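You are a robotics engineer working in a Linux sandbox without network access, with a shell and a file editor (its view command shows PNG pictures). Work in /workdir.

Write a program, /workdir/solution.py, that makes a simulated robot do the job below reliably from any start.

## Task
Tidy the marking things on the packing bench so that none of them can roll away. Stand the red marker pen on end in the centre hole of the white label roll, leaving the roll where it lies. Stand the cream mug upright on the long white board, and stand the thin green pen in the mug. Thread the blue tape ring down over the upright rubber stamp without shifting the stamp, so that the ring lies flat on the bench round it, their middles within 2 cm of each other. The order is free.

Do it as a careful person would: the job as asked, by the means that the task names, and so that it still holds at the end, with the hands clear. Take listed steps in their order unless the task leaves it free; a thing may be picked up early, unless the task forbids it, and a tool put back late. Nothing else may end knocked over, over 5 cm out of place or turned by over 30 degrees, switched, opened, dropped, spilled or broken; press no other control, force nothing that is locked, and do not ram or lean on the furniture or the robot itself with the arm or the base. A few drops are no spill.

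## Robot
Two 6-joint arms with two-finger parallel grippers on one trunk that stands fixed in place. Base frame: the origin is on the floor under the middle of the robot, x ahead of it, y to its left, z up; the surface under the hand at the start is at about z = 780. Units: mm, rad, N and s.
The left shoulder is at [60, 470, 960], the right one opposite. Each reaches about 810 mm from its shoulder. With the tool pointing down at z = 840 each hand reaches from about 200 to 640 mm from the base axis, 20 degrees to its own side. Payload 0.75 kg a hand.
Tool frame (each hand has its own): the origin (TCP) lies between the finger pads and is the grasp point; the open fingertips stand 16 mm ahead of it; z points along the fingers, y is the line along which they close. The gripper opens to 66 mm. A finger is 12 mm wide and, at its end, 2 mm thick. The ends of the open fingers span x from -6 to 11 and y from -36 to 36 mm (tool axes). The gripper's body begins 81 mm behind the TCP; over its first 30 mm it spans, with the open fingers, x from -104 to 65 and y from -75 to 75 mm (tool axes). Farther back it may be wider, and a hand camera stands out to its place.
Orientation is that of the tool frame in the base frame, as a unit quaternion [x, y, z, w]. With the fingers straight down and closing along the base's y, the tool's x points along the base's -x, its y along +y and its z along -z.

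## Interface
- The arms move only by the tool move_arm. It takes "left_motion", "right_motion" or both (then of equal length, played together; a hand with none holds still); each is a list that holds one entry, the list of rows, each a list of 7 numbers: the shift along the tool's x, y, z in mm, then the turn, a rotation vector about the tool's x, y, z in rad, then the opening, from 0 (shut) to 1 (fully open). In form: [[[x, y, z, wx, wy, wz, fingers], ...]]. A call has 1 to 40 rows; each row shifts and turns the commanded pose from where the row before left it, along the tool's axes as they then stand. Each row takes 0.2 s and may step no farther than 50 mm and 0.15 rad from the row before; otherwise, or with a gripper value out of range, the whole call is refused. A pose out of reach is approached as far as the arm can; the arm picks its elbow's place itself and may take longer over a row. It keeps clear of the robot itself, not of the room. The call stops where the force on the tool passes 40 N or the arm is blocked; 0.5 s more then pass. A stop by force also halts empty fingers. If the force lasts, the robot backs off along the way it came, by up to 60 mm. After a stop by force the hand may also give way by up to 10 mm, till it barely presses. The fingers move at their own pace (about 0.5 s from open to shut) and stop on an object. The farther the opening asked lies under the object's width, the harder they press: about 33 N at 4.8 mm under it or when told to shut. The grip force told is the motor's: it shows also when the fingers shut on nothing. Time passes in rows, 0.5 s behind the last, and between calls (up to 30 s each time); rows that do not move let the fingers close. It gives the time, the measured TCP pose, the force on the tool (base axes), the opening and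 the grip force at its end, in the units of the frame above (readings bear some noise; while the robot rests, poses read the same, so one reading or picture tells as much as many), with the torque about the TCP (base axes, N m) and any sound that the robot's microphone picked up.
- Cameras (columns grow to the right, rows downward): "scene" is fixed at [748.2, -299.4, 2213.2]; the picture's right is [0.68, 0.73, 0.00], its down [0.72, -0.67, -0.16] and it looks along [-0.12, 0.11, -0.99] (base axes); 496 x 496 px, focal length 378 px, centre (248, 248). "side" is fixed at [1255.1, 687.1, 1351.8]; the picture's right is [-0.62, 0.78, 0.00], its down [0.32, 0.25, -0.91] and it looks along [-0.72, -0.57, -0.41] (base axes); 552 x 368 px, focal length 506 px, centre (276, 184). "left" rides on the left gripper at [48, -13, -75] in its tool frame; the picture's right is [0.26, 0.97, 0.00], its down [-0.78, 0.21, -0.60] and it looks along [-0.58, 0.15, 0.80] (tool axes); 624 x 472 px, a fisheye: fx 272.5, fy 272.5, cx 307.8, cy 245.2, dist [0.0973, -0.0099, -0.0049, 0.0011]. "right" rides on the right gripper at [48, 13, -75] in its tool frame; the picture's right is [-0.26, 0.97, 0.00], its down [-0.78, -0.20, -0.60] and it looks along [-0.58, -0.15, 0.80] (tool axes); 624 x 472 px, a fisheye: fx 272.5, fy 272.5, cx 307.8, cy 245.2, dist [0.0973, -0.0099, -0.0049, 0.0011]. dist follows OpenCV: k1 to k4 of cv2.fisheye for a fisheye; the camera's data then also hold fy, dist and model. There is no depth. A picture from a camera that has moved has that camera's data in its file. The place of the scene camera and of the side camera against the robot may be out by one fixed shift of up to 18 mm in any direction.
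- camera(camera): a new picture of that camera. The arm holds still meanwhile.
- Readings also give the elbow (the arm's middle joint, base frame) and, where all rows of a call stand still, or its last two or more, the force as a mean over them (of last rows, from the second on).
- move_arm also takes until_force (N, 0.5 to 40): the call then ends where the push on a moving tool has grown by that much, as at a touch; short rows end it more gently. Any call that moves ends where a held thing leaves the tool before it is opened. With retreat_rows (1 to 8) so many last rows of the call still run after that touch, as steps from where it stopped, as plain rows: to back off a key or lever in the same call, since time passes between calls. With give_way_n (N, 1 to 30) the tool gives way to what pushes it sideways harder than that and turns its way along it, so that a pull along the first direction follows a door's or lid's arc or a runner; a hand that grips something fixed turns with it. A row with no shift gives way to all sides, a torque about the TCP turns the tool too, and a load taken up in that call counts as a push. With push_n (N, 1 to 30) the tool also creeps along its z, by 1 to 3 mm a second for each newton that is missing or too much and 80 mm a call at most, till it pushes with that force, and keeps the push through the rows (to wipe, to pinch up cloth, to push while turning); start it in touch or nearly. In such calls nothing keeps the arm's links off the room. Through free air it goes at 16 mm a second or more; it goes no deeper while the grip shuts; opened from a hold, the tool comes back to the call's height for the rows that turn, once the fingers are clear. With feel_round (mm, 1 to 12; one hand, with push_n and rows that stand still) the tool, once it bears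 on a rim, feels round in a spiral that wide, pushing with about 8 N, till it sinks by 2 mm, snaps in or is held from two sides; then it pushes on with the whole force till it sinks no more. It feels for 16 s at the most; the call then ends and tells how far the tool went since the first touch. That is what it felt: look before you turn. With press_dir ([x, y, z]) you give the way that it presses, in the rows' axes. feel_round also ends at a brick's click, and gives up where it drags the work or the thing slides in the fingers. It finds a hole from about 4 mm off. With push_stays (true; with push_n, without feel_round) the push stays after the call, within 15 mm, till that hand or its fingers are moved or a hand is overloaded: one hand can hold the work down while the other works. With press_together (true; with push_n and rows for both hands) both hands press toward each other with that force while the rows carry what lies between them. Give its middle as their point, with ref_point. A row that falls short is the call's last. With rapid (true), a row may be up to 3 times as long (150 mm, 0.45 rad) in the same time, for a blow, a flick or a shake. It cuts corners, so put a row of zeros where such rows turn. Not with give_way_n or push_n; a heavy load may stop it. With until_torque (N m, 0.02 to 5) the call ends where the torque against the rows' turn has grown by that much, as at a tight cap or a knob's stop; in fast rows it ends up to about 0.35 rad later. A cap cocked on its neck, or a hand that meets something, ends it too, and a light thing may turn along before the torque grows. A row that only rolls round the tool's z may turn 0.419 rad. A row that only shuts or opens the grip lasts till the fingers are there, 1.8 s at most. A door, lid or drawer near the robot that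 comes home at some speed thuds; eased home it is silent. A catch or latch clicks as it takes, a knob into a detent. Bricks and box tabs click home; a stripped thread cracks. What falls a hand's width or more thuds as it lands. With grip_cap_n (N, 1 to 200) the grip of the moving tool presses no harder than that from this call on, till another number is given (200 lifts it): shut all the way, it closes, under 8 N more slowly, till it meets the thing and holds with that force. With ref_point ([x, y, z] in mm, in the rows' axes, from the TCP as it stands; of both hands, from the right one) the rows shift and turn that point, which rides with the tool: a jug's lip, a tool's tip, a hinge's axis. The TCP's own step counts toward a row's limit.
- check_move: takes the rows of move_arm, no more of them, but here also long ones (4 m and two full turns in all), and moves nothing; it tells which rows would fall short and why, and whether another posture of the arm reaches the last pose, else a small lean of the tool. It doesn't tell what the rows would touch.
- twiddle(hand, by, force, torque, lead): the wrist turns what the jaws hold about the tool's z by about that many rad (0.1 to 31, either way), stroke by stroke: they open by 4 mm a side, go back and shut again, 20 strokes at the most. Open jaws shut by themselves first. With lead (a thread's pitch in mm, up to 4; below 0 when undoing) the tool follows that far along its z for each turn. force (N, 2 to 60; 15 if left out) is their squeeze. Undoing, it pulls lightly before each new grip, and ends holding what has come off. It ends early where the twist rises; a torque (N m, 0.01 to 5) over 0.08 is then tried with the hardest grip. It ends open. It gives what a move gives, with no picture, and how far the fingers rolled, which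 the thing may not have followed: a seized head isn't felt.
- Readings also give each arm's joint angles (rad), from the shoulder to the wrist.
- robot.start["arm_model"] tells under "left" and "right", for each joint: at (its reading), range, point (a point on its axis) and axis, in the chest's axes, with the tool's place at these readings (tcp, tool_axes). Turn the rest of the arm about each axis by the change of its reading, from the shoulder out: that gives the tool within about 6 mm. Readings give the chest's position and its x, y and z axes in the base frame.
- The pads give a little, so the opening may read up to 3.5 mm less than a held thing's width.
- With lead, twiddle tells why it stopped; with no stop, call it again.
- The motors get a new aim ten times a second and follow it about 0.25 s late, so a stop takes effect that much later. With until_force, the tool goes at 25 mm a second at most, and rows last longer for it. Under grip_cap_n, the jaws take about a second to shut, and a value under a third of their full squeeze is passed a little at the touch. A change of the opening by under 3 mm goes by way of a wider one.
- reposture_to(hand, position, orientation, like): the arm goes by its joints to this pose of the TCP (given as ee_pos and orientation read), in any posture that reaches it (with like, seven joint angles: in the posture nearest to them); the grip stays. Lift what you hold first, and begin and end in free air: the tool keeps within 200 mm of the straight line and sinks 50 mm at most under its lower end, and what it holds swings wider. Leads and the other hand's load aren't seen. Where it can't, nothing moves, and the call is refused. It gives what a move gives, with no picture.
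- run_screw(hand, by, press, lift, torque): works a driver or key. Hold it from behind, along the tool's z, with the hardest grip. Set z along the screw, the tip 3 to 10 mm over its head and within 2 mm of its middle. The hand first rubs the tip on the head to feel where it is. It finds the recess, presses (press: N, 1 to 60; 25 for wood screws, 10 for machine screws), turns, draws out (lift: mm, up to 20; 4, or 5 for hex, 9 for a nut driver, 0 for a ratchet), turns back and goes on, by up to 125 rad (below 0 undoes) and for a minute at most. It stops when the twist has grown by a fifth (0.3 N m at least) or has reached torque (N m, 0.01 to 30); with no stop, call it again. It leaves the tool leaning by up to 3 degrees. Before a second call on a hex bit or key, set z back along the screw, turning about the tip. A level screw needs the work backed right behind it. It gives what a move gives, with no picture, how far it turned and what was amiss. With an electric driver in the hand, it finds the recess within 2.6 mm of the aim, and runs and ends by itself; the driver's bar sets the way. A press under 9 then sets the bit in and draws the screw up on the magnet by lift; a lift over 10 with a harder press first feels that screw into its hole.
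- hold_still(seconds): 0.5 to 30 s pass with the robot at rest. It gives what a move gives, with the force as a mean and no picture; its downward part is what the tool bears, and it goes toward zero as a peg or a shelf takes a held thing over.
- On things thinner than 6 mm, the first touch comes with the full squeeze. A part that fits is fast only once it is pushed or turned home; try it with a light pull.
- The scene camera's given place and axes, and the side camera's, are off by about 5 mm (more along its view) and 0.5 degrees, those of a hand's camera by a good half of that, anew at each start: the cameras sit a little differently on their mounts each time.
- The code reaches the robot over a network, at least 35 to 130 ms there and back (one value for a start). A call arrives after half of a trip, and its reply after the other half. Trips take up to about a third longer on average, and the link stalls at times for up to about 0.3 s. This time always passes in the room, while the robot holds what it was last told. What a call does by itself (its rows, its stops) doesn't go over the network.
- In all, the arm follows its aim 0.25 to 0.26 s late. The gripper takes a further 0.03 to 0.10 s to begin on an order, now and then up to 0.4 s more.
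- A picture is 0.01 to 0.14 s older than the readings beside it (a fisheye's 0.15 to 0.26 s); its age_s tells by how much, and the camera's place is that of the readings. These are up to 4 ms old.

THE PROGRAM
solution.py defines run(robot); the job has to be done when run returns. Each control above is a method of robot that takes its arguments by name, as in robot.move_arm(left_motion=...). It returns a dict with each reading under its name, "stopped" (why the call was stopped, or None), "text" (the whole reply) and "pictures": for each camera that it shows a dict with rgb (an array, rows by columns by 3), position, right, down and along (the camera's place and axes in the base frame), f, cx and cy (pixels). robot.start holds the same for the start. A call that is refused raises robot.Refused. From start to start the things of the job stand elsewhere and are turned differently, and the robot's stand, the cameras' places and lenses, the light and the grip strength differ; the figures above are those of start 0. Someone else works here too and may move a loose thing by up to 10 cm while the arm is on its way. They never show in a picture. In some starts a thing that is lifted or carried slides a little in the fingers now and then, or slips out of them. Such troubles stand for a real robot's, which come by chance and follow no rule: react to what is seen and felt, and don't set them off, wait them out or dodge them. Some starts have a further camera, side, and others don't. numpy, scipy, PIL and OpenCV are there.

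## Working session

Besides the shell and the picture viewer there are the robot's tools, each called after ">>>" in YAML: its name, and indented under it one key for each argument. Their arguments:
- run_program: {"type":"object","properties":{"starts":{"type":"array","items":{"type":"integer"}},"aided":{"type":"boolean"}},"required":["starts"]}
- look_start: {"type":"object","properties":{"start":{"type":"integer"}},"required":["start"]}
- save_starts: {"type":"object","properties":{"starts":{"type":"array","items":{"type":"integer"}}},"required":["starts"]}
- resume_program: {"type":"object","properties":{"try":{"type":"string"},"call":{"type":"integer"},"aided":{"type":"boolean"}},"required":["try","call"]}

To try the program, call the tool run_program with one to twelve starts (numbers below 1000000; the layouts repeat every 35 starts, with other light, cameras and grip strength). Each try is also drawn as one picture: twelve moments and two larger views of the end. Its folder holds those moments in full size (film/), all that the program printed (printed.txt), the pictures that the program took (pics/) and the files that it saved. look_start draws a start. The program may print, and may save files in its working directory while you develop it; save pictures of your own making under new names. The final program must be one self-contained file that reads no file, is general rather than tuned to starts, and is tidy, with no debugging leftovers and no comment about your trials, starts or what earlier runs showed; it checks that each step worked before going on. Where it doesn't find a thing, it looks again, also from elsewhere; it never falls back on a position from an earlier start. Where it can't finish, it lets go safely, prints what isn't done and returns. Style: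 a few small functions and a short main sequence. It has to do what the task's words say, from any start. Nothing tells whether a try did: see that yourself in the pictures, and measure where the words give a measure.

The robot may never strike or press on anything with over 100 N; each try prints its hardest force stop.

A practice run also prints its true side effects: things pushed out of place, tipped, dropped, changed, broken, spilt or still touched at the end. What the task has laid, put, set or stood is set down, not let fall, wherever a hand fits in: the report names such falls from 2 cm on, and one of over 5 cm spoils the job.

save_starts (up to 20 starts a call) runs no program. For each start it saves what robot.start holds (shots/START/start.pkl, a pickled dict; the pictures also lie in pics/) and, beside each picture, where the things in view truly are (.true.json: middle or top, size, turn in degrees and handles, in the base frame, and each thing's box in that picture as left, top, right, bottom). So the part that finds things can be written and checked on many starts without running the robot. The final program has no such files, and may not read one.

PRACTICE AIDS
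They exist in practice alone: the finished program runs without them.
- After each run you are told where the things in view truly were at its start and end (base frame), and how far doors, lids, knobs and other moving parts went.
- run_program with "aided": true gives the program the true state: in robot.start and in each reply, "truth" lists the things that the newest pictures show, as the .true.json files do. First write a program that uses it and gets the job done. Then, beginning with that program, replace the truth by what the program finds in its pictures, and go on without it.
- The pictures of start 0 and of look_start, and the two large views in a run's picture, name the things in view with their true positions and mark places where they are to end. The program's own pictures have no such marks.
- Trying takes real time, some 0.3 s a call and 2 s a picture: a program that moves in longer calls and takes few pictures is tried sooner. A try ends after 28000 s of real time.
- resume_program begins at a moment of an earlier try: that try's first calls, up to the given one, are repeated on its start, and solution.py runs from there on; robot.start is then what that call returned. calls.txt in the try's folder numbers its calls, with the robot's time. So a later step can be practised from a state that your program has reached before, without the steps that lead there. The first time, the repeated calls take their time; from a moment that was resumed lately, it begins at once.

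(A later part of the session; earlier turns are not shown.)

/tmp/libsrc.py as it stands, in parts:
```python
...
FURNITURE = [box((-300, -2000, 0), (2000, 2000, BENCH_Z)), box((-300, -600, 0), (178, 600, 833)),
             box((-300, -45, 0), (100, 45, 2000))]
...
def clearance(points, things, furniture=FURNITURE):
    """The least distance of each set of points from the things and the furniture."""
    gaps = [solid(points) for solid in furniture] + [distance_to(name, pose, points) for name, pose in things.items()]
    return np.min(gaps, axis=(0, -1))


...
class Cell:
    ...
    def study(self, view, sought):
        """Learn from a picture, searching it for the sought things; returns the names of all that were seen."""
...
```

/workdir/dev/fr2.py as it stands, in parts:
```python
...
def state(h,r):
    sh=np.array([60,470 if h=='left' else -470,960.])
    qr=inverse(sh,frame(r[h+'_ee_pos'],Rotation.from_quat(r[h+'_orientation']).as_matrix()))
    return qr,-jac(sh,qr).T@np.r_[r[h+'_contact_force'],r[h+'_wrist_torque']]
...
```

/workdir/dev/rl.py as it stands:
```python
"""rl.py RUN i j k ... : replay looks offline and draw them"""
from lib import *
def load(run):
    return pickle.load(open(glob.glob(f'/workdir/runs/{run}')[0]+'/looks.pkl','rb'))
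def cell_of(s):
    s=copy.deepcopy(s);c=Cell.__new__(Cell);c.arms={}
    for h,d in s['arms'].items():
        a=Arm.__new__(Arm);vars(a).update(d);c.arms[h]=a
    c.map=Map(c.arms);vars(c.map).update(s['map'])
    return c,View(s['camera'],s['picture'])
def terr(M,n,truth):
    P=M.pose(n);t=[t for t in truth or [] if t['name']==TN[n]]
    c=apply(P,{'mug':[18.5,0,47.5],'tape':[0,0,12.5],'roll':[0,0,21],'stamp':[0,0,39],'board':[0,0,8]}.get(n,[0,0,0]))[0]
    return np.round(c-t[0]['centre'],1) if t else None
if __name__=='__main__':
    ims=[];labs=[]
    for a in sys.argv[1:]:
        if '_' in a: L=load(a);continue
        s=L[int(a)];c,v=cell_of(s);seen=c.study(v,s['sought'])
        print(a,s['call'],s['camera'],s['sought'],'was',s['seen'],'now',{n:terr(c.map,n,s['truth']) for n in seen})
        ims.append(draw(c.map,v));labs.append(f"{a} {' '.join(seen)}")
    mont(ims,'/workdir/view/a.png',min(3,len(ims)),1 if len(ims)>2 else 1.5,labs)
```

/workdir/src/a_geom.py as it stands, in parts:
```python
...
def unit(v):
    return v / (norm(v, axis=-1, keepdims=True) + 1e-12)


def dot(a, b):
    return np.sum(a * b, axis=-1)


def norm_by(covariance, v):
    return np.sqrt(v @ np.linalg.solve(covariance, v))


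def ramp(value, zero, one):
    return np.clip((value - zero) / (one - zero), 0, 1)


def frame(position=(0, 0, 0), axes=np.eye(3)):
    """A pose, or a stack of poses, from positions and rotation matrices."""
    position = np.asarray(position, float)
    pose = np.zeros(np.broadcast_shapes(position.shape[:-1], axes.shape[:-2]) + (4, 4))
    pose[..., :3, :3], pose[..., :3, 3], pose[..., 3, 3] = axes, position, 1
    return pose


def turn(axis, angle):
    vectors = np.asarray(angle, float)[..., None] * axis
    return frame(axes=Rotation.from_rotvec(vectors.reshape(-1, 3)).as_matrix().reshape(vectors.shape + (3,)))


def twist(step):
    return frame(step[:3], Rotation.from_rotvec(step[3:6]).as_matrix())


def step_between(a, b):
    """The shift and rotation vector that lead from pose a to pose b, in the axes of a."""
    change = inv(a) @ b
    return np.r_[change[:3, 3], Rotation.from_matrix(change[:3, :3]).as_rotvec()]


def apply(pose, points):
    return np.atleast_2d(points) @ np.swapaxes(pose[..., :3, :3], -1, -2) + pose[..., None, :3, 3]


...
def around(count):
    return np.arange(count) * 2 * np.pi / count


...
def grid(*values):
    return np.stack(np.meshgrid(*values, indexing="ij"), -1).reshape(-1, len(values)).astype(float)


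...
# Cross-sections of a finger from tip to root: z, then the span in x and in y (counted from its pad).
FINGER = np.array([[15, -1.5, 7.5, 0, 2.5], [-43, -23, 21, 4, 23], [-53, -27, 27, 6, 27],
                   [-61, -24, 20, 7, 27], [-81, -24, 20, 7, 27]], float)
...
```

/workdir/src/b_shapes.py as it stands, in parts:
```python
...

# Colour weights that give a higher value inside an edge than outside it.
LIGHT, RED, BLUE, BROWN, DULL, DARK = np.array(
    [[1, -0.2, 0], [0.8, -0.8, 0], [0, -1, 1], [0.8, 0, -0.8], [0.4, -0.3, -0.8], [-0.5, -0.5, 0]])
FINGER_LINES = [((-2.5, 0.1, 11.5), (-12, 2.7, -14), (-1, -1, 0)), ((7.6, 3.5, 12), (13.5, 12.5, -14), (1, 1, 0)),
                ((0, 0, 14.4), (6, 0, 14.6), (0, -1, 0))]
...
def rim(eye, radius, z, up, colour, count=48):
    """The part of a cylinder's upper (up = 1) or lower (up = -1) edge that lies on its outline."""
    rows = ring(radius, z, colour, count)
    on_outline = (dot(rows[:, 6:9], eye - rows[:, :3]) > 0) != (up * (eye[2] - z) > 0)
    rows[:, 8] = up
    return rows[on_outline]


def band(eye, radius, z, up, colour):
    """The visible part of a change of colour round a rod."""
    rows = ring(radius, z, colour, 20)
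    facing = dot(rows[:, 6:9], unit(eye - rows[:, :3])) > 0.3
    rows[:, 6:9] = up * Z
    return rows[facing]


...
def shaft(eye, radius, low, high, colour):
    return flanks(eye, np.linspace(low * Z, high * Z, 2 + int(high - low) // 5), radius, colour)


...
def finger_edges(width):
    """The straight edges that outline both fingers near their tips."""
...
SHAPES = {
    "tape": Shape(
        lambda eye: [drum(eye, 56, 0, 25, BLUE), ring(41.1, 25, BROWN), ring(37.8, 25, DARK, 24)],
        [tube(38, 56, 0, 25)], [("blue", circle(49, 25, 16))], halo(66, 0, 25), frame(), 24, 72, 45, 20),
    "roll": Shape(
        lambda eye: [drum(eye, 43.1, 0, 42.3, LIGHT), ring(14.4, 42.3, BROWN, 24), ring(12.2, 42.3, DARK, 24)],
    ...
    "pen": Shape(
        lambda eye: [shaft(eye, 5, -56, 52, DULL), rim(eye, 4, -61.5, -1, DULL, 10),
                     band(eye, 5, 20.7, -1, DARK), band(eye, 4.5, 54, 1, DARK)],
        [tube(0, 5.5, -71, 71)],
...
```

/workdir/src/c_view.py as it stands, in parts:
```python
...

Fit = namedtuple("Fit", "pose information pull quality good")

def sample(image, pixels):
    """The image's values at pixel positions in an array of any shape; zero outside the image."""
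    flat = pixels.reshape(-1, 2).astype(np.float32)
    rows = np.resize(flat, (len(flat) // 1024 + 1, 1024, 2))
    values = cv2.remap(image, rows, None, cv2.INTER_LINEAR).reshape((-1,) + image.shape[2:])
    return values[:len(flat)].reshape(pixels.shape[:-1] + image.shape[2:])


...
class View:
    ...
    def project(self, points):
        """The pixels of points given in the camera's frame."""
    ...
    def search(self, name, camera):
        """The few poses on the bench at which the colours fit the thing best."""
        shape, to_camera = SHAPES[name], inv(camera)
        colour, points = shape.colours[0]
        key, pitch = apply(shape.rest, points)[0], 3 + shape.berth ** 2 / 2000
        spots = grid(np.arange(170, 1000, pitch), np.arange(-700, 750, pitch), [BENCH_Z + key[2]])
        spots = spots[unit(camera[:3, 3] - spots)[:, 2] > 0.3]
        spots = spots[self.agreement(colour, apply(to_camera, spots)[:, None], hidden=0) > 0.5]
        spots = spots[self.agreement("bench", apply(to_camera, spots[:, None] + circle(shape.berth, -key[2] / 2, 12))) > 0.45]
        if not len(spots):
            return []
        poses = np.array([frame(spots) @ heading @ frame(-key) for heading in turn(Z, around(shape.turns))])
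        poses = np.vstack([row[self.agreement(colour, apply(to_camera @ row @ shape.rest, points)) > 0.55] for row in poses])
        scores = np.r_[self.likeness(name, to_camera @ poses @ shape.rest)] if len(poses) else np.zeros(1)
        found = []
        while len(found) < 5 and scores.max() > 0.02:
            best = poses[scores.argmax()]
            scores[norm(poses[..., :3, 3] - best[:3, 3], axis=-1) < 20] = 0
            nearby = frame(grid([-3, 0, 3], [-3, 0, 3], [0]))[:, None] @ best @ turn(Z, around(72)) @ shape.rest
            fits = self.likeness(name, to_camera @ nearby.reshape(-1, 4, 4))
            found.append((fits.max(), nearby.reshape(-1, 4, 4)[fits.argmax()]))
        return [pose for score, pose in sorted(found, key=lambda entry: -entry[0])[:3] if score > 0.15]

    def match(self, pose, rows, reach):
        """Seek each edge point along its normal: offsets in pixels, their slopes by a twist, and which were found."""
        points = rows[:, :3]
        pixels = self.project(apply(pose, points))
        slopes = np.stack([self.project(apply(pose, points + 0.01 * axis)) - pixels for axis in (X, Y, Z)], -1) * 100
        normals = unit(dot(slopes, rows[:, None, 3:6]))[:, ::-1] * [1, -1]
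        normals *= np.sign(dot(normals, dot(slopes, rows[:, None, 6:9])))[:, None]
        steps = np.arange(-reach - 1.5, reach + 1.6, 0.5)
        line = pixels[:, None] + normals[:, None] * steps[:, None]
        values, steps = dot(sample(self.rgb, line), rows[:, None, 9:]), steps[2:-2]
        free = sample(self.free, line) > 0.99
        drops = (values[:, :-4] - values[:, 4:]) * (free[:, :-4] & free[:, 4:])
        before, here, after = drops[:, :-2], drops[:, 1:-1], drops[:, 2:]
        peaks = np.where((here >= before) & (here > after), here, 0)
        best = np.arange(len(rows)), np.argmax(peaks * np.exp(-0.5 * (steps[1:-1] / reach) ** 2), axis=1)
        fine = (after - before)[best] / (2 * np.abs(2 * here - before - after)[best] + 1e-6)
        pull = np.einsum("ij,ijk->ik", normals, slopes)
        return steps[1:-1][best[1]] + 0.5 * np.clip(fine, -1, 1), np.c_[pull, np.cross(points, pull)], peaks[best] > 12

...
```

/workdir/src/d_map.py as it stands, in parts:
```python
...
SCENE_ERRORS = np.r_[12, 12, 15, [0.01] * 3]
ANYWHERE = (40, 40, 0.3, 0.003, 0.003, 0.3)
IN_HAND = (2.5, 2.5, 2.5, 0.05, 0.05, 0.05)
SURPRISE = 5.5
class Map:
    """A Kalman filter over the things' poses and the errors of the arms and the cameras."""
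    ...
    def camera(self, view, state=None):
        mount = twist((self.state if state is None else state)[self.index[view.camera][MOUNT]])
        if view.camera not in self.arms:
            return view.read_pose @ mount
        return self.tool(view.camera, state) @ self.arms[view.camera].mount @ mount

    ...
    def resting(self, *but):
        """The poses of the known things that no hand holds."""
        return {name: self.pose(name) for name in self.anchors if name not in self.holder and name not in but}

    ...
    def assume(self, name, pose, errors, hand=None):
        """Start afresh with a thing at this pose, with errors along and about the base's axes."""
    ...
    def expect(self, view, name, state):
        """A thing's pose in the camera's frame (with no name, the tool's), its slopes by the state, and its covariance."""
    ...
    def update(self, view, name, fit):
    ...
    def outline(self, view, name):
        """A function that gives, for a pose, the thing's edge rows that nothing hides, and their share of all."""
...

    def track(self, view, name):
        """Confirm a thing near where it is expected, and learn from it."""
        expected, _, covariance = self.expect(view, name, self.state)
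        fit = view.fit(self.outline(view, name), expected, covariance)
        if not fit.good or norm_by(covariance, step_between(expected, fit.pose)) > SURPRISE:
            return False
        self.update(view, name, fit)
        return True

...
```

View /workdir/runs/004_start0/film.png

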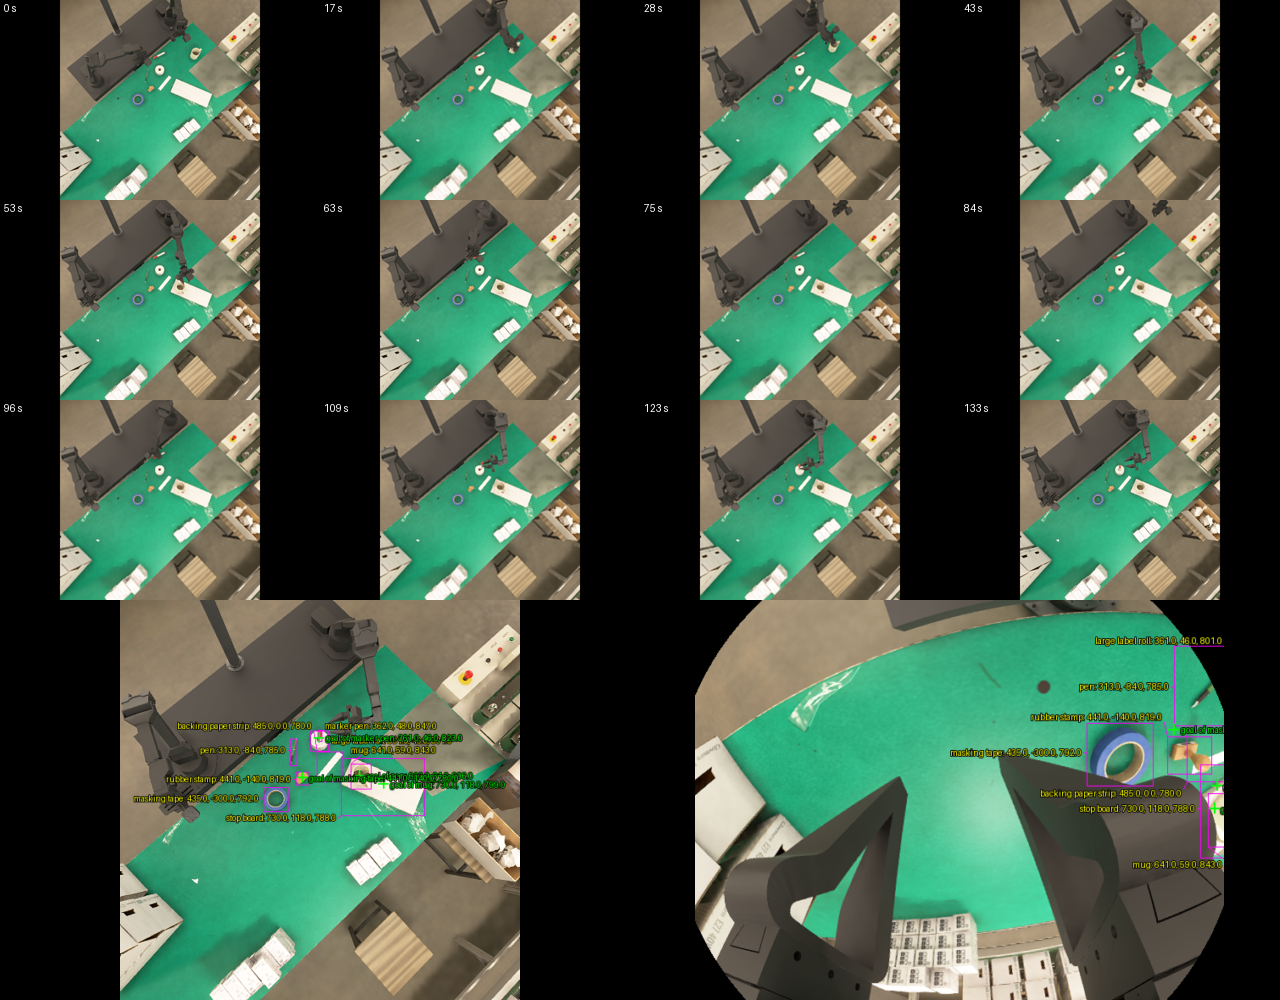

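```bash
cd /workdir/dev && timeout 200 python3 rl.py 004_start0 3 4 5 7 9 10 13 15 19
```

```text
3 3 left ['mug'] was set() now {}
4 5 left ['mug'] was {'mug'} now {'mug': array([ 20.2, -14.5,   0.5])}
5 7 left ['mug'] was {'mug'} now {'mug': array([ 15.1, -14.8,   0.5])}
7 13 left ['mug'] was {'mug'} now {'mug': array([ 14.7, -13.5,   0.5])}
9 19 left [] was {'mug'} now {'mug': array([ 15. , -11.5,   0.5])}
10 21 left ['board'] was set() now {}
13 28 left ['mug'] was set() now {}
15 31 left ['mug'] was {'stamp', 'roll', 'marker', 'board'} now {'stamp': None, 'roll': array([ 0.6, -3.3, -0.1]), 'marker': array([ 2.6, -1.6, -0.3]), 'board': array([ 0.8, -7.3,  0.1])}
19 37 left ['mug'] was {'board'} now {'board': array([-0.7, -5.9,  0.1])}
```

View /workdir/view/a.png

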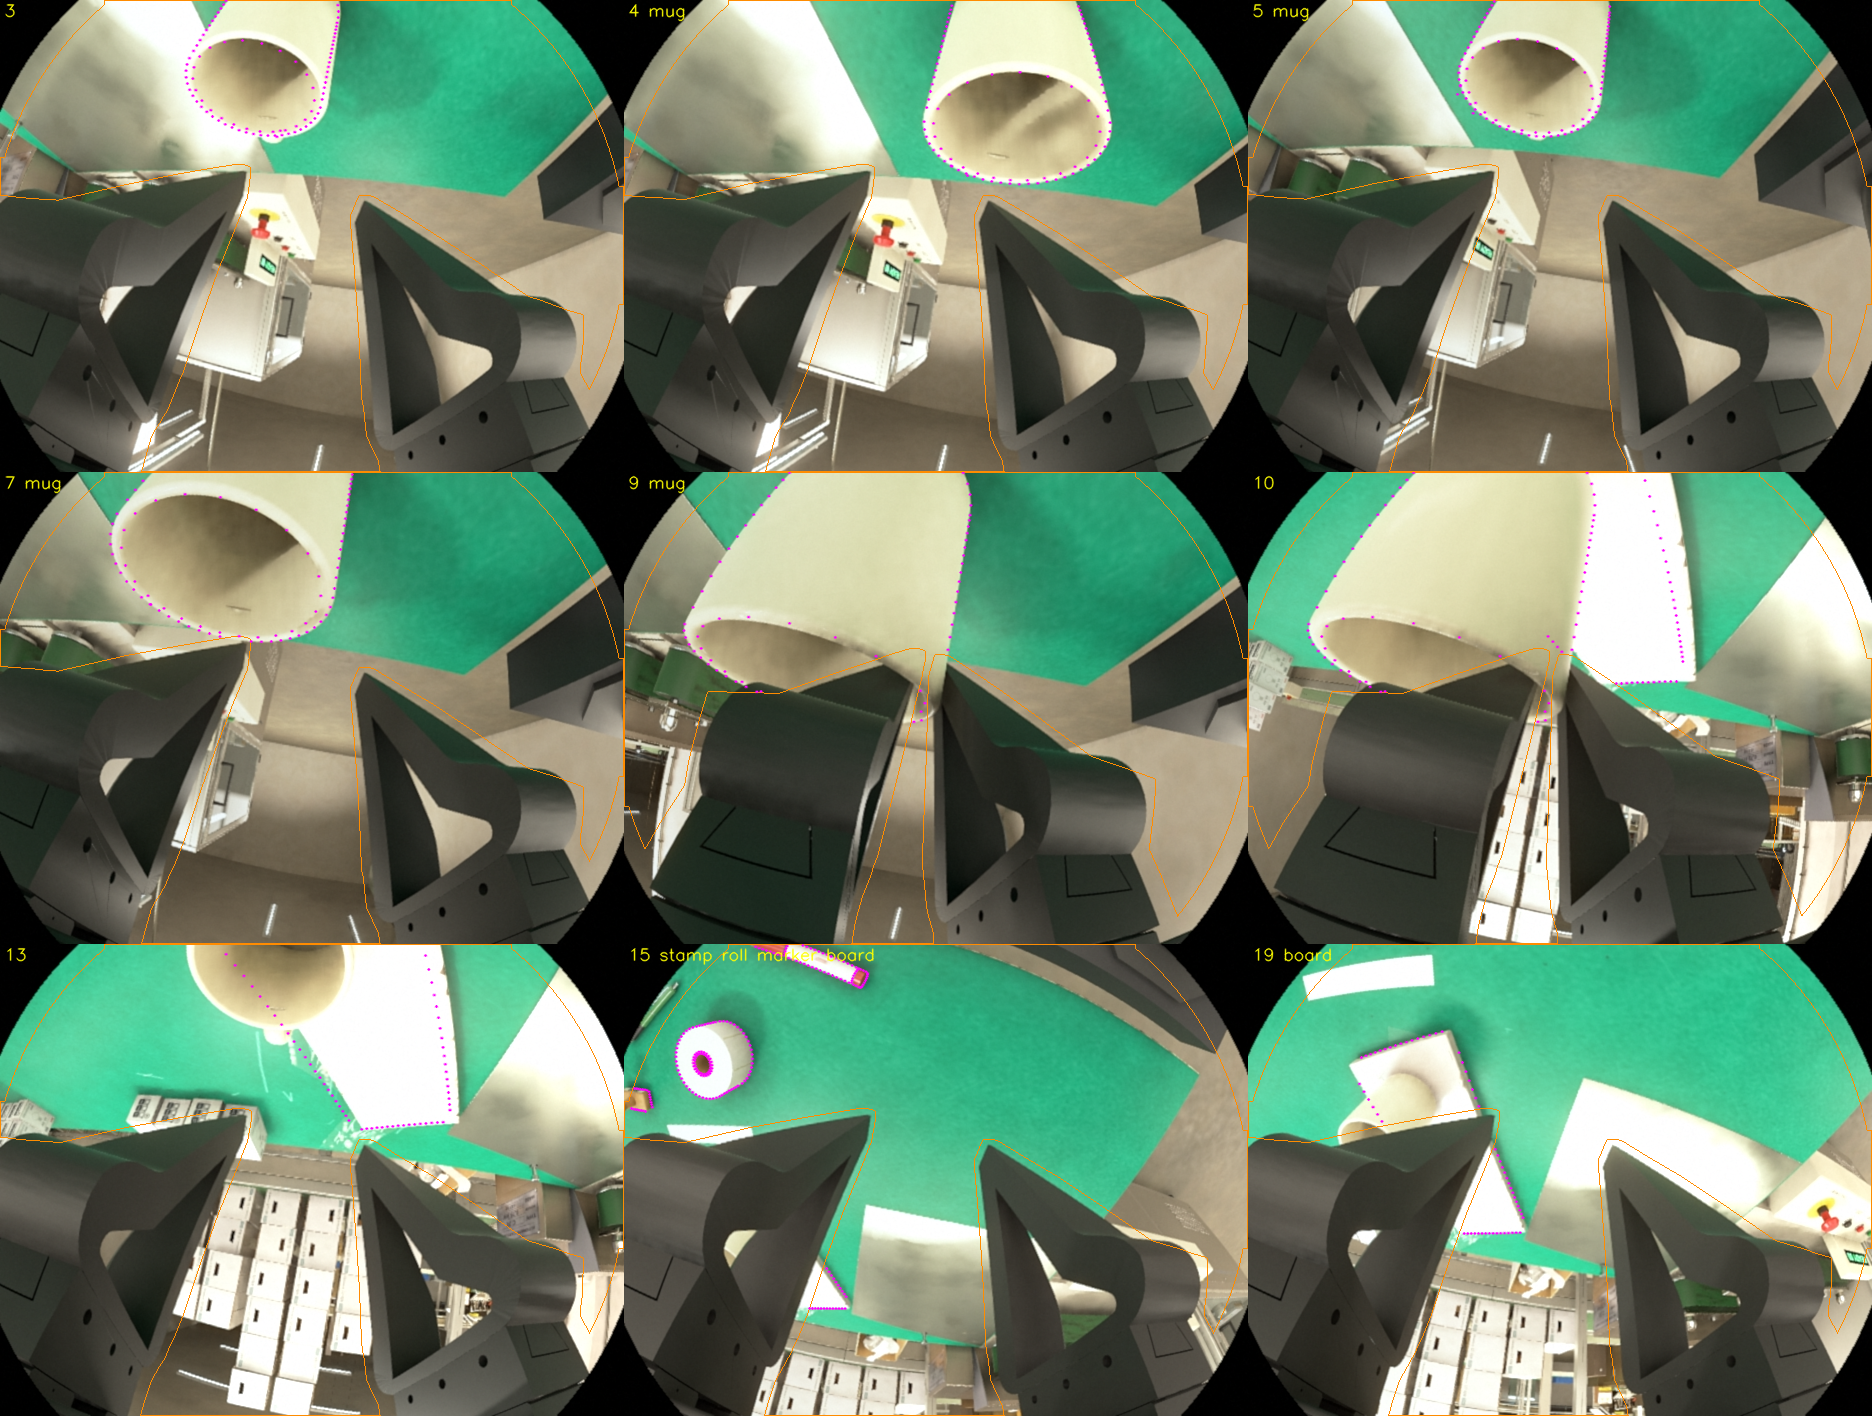

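```bash
cd /workdir && cp -r src src_v1 && python3 - <<'E'
import re
def sub(f,a,b,n=1):
    s=open(f).read();assert s.count(a)>=1,(f,a);open(f,'w').write(s.replace(a,b) if n==0 else s.replace(a,b,n))
b='src/b_shapes.py'
sub(b,'''# Colour weights that give a higher value inside an edge than outside it.
LIGHT, RED, BLUE, BROWN, DULL, DARK = np.array(
    [[1, -0.2, 0], [0.8, -0.8, 0], [0, -1, 1], [0.8, 0, -0.8], [0.4, -0.3, -0.8], [-0.5, -0.5, 0]])
''','''# Colour weights that give a higher value inside an edge than outside it, and whether that holds only against the bench.
LIGHT, RED, BLUE, OLIVE, GREY = np.array([[1, -0.2, 0, 1], [0.8, -0.8, 0, 1], [0, -1, 1, 1], [0.7, 0.1, -0.8, 1], [0.9, -0.6, -0.1, 1]])
BROWN, DARK = np.array([[0.8, 0, -0.8, 0], [-0.5, -0.5, 0, 0]])
''')
sub(b,'''[shaft(eye, 5, -56, 52, DULL), rim(eye, 4, -61.5, -1, DULL, 10),
                     band(eye, 5, 20.7, -1, DARK), band(eye, 4.5, 54, 1, DARK)]''','''[shaft(eye, 4.9, -58, -16, OLIVE), shaft(eye, 4.4, -7, 16, OLIVE), shaft(eye, 4.4, 23, 51, GREY),
                     band(eye, 4, -61.5, -1, BROWN), band(eye, 4.4, 19.5, -1, DARK), band(eye, 4.4, 54, 1, DARK)]''')
c='src/c_view.py'
s=open(c).read()
i=s.index('    def match(');
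s=s[:i]+'''    def contrast(self, inner, outer, rows, on_bench):
        """The strength of the rows' edges between pairs of pixels; against other grounds than the bench any change counts."""
        change = sample(self.rgb, inner) - sample(self.rgb, outer)
        strength = np.where(on_bench | (rows[..., 12] == 0), dot(change, rows[..., 9:12]), 0.7 * norm(change, axis=-1))
        return strength * (sample(self.free, inner) * sample(self.free, outer) > 0.99)

    def clarity(self, poses, rows):
        """How much of an outline shows roughly at each of these poses."""
        margin = rows[:, 6:9] * (2 + 0.003 * norm(poses[0, :3, 3]))
        inner, outer = (self.project(apply(poses, rows[:, :3] + side * margin)) for side in (-1, 1))
        return ramp(self.contrast(inner, outer, rows, sample(self.colours["bench"], outer) > 0.5), 5, 40).mean(axis=1)

    def match(self, pose, rows, reach):
        """Seek each edge point along its normal.

        Gives the offsets in pixels, their slopes by a twist and by the bloom of bright things into dark ones,
        which points were found, and which should have been.
        """
        points = rows[:, :3]
        pixels = self.project(apply(pose, points))
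        slopes = np.stack([self.project(apply(pose, points + 0.01 * axis)) - pixels for axis in (X, Y, Z)], -1) * 100
        normals = unit(dot(slopes, rows[:, None, 3:6]))[:, ::-1] * [1, -1]
        normals *= np.sign(dot(normals, dot(slopes, rows[:, None, 6:9])))[:, None]
        steps = np.arange(-reach - 1.5, reach + 1.6, 0.5)
        line = pixels[:, None] + normals[:, None] * steps[:, None]
        on_bench = sample(self.colours["bench"], line).max(axis=1) > 0.5
        drops = self.contrast(line[:, :-4], line[:, 4:], rows[:, None], on_bench[:, None])
        before, here, after = drops[:, :-2], drops[:, 1:-1], drops[:, 2:]
        peaks = np.where((here >= before) & (here > after), here, 0)
        best = np.arange(len(rows)), np.argmax(peaks * np.exp(-0.5 * (steps[3:-3] / reach) ** 2), axis=1)
        fine = (after - before)[best] / (2 * np.abs(2 * here - before - after)[best] + 1e-6)
        pull, bloom = np.einsum("ij,ijk->ik", normals, slopes), np.round(rows[:, 9:12].sum(axis=1))
        plain = on_bench | (rows[:, 12] == 0)
        return (steps[3:-3][best[1]] + 0.5 * np.clip(fine, -1, 1), np.c_[pull, np.cross(points, pull), bloom * plain],
                peaks[best] > 12, plain)

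    def fit(self, outline, expected, covariance, start):
        """Fit an outline to the picture's edges, drawn towards the expected pose by its covariance."""
        pose, prior, bloom = start, inv(covariance), 0.0
        scale = self.picture["f"] / norm(pose[:3, 3])
        for reach in np.maximum(min(9 * scale, 16) * np.array([1, 1, 0.7, 0.45, 0.3, 0, 0]), 2.5):
            rows, share = outline(pose)
            if share < 0.2:
                return Fit(pose, None, None, 0.0, False, np.inf)
            offsets, slopes, found, plain = self.match(pose, rows, reach)
            misses = offsets - bloom * slopes[:, 6]
            weights = found * min(scale, 1) * (5 / reach) ** 2 / (1 + (3 * misses / reach) ** 2) ** 2
            information = slopes.T @ (weights[:, None] * slopes) + np.diag([0] * 6 + [8.0])
            pull = slopes.T @ (weights * offsets) + np.r_[prior @ step_between(pose, expected), 0]
            step = np.linalg.solve(information + np.pad(prior, (0, 1)), pull)
            pose, bloom = pose @ twist(step), step[6]
        information = information[:6, :6] - np.outer(information[6, :6], information[6, :6]) / information[6, 6]
        hits, change = found & (np.abs(offsets - slopes @ step) < 0.9 + 0.2 * scale), step_between(expected, pose)
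        quality = np.average(hits, weights=1.0 + (hits | plain))
        return Fit(pose, information, prior @ change, quality, quality > 0.72 - 0.15 * share, np.sqrt(change @ prior @ change))

    def best_fit(self, outline, expected, covariance):
        """Fit from the expected pose and, unless that is convincing, from the most promising poses round it."""
        fits = [self.fit(outline, expected, covariance, expected)]
        if fits[0].information is not None and fits[0].quality < 0.92:
            starts = expected @ twist(SCATTER @ np.linalg.cholesky(covariance).T)
            promise = self.clarity(starts, outline(expected)[0])
            fits += [self.fit(outline, expected, covariance, start) for start in starts[np.argsort(-promise)[:3]]]
        return max(fits, key=lambda fit: fit.quality - 0.015 * fit.surprise)


'''
s=s.replace('Fit = namedtuple("Fit", "pose information pull quality good")','Fit = namedtuple("Fit", "pose information pull quality good surprise")\nSCATTER = np.random.default_rng(0).normal(0, 1.4, (2500, 6))')
s=s.replace('''            nearby = frame(grid([-3, 0, 3], [-3, 0, 3], [0]))[:, None] @ best @ turn(Z, around(72)) @ shape.rest
            fits = self.likeness(name, to_camera @ nearby.reshape(-1, 4, 4))
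            found.append((fits.max(), nearby.reshape(-1, 4, 4)[fits.argmax()]))
''','''            nearby = np.vstack(frame(grid(*2 * [pitch * np.arange(-2, 3) / 2], [0]))[:, None] @ best @ turn(Z, around(72)) @ shape.rest)
            rows = np.vstack(shape.outline((inv(best @ shape.rest) @ camera)[:3, 3]))
            fits = self.likeness(name, to_camera @ nearby)
            found.append((fits.max(), nearby[np.argmax(fits * (0.3 + self.clarity(to_camera @ nearby, rows)))]))
''')
open(c,'w').write(s)
sub('src/a_geom.py','''    return frame(step[:3], Rotation.from_rotvec(step[3:6]).as_matrix())''','''    return frame(step[..., :3], Rotation.from_rotvec(step[..., 3:6]).as_matrix())''')
sub('src/a_geom.py','''def norm_by(covariance, v):
    return np.sqrt(v @ np.linalg.solve(covariance, v))


''','')
sub('src/a_geom.py','[-43, -23, 21, 4, 23], [-53, -27, 27, 6, 27]','[-43, -23, 22.5, 4, 23], [-53, -27, 29, 6, 27]')
d='src/d_map.py'
s=open(d).read()
i=s.index('    def track(')
s=s[:i]+'''    def fit(self, view, name):
        expected, _, covariance = self.expect(view, name, self.state)
        return view.best_fit(self.outline(view, name), expected, covariance)

    def track(self, view, name, rival=0.0):
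        """Confirm a thing near where it is expected, if it fits about as well there as its rival, and learn from it."""
        fit = self.fit(view, name)
        confirmed = fit.good and fit.surprise < SURPRISE and fit.quality > rival - 0.08
        if confirmed:
            self.update(view, name, fit)
        return confirmed

    def find(self, view, name):
        """Seek a thing anywhere on the bench; if it has moved, start afresh with it."""
        finds = []
        for pose in view.search(name, self.camera(view)):
            trial = copy.copy(self)
            trial.state, trial.covariance, trial.anchors = self.state.copy(), self.covariance.copy(), dict(self.anchors)
            trial.assume(name, pose, ANYWHERE)
            fit = trial.fit(view, name)
            likeness = view.likeness(name, fit.pose)
            room = clearance(apply(self.camera(view) @ fit.pose, hull(name)), self.resting(name), FURNITURE[1:])
            if fit.good and likeness > 0.25 and room > -10:
                finds.append((likeness * fit.quality, fit, trial))
        _, fit, trial = max(finds, key=lambda entry: entry[0], default=(0, None, None))
        if name in self.anchors and self.track(view, name, fit.quality if fit else 0):
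            return True
        if fit:
            self.state, self.covariance, self.anchors = trial.state, trial.covariance, trial.anchors
            self.update(view, name, fit)
        return bool(fit)

    def calibrate_mount(self, view, width):
        """Learn from the fingers' outline where the hand's camera really sits."""
        expected, _, covariance = self.expect(view, None, self.state)
        fit = view.fit(lambda pose: (finger_edges(width), 1.0), expected, covariance, expected)
        if fit.good:
            self.update(view, None, fit)


'''
s=s.replace('ANYWHERE = (40, 40, 0.3, 0.003, 0.003, 0.3)','ANYWHERE = (30, 30, 0.3, 0.003, 0.003, 0.15)')
open(d,'w').write(s)
s=open(b).read().rstrip()+'''


def hull(name):
    """Points that span a thing."""
    return np.vstack(SHAPES[name].outline(np.array([-300, 0, -300])) + SHAPES[name].outline(np.array([300, 0, 300])))[:, :3]


'''
open(b,'w').write(s)
E
cat > dev/ed.py <<'E'
def sub(f,a,b,n=1):
    f='/workdir/src/'+[x for x in __import__('os').listdir('/workdir/src') if x.startswith(f+'_')][0]
    s=open(f).read();assert s.count(a)>=1,(f,a);open(f,'w').write(s.replace(a,b) if n==0 else s.replace(a,b,n))
E
cat > dev/ra.py <<'E'
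"""ra.py RUN [i j ..]: replay all looks with the present code, print qualities"""
from rl import *
import lib
Q=[];_u=Map.update
def u(s,v,n,f): Q.append((n,round(float(f.quality),2)));return _u(s,v,n,f)
Map.update=u
L=load(sys.argv[1])
for i in map(int,sys.argv[2:]) if sys.argv[2:] else range(len(L)):
    s=L[i];c,v=cell_of(s);Q.clear();t=time.time();seen=c.study(v,s['sought']);q=dict(Q)
    print(i,s['camera'],s['sought'] if len(s['sought'])<7 else 'all',f'{time.time()-t:.1f}s','LOST',s['seen']-seen or '','|',' '.join(f"{'+' if n not in s['seen'] else ''}{n} {q[n]} {terr(c.map,n,s['truth'])}" for n in SHAPES if n in seen))
E
cd dev; (timeout 500 python3 ra.py 004_start0 > /tmp/a.txt 2>&1 &  timeout 500 python3 ra.py 004_start10 > /tmp/b.txt 2>&1; wait); cat /tmp/a.txt /tmp/b.txt | cut -c1-260
```

```text
Traceback (most recent call last):
  File "/workdir/dev/ra.py", line 9, in <module>
    s=L[i];c,v=cell_of(s);Q.clear();t=time.time();seen=c.study(v,s['sought']);q=dict(Q)
                                                       ~~~~~~~^^^^^^^^^^^^^^^
  File "/tmp/libsrc.py", line 803, in study
    if (name in sought and name not in self.map.holder and self.map.find(view, name))
                                                           ~~~~~~~~~~~~~^^^^^^^^^^^^
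  File "/tmp/libsrc.py", line 584, in find
    for pose in view.search(name, self.camera(view)):
                ~~~~~~~~~~~^^^^^^^^^^^^^^^^^^^^^^^^^
  File "/tmp/libsrc.py", line 388, in search
    rows = np.vstack(shape.outline((inv(best @ shape.rest) @ camera)[:3, 3]))
                     ~~~~~~~~~~~~~^^^^^^^^^^^^^^^^^^^^^^^^^^^^^^^^^^^^^^^^^^
  File "/tmp/libsrc.py", line 236, in <lambda>
    lambda eye: [drum(eye, 56, 0, 25, BLUE), ring(41.1, 25, BROWN), ring(37.8, 25, DARK, 24)],
                 ~~~~^^^^^^^^^^^^^^^^^^^^^^
  File "/tmp/libsrc.py", line 190, in drum
    return np.vstack([rim(eye, radius, low, -1, colour), rim(eye, radius, high, 1, colour),
                      ~~~^^^^^^^^^^^^^^^^^^^^^^^^^^^^^^
  File "/tmp/libsrc.py", line 143, in rim
    rows = ring(radius, z, colour, count)
  File "/tmp/libsrc.py", line 138, in ring
    return edge(circle(radius, z, count), np.cross(Z, spokes), spokes, colour)
  File "/tmp/libsrc.py", line 133, in edge
    return np.hstack(np.broadcast_arrays(points, tangents, outward, colour))
                     ~~~~~~~~~~~~~~~~~~~^^^^^^^^^^^^^^^^^^^^^^^^^^^^^^^^^^^
ValueError: shape mismatch: objects cannot be broadcast to a single shape.  Mismatch is between arg 0 with shape (48, 3) and arg 3 with shape (4,).
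Traceback (most recent call last):
  File "/workdir/dev/ra.py", line 9, in <module>
    s=L[i];c,v=cell_of(s);Q.clear();t=time.time();seen=c.study(v,s['sought']);q=dict(Q)
                                                       ~~~~~~~^^^^^^^^^^^^^^^
  File "/tmp/libsrc.py", line 803, in study
    if (name in sought and name not in self.map.holder and self.map.find(view, name))
                                                           ~~~~~~~~~~~~~^^^^^^^^^^^^
  File "/tmp/libsrc.py", line 584, in find
    for pose in view.search(name, self.camera(view)):
                ~~~~~~~~~~~^^^^^^^^^^^^^^^^^^^^^^^^^
  File "/tmp/libsrc.py", line 388, in search
    rows = np.vstack(shape.outline((inv(best @ shape.rest) @ camera)[:3, 3]))
                     ~~~~~~~~~~~~~^^^^^^^^^^^^^^^^^^^^^^^^^^^^^^^^^^^^^^^^^^
  File "/tmp/libsrc.py", line 236, in <lambda>
    lambda eye: [drum(eye, 56, 0, 25, BLUE), ring(41.1, 25, BROWN), ring(37.8, 25, DARK, 24)],
                 ~~~~^^^^^^^^^^^^^^^^^^^^^^
  File "/tmp/libsrc.py", line 190, in drum
    return np.vstack([rim(eye, radius, low, -1, colour), rim(eye, radius, high, 1, colour),
                      ~~~^^^^^^^^^^^^^^^^^^^^^^^^^^^^^^
  File "/tmp/libsrc.py", line 143, in rim
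    rows = ring(radius, z, colour, count)
  File "/tmp/libsrc.py", line 138, in ring
    return edge(circle(radius, z, count), np.cross(Z, spokes), spokes, colour)
  File "/tmp/libsrc.py", line 133, in edge
    return np.hstack(np.broadcast_arrays(points, tangents, outward, colour))
                     ~~~~~~~~~~~~~~~~~~~^^^^^^^^^^^^^^^^^^^^^^^^^^^^^^^^^^^
ValueError: shape mismatch: objects cannot be broadcast to a single shape.  Mismatch is between arg 0 with shape (48, 3) and arg 3 with shape (4,).
```

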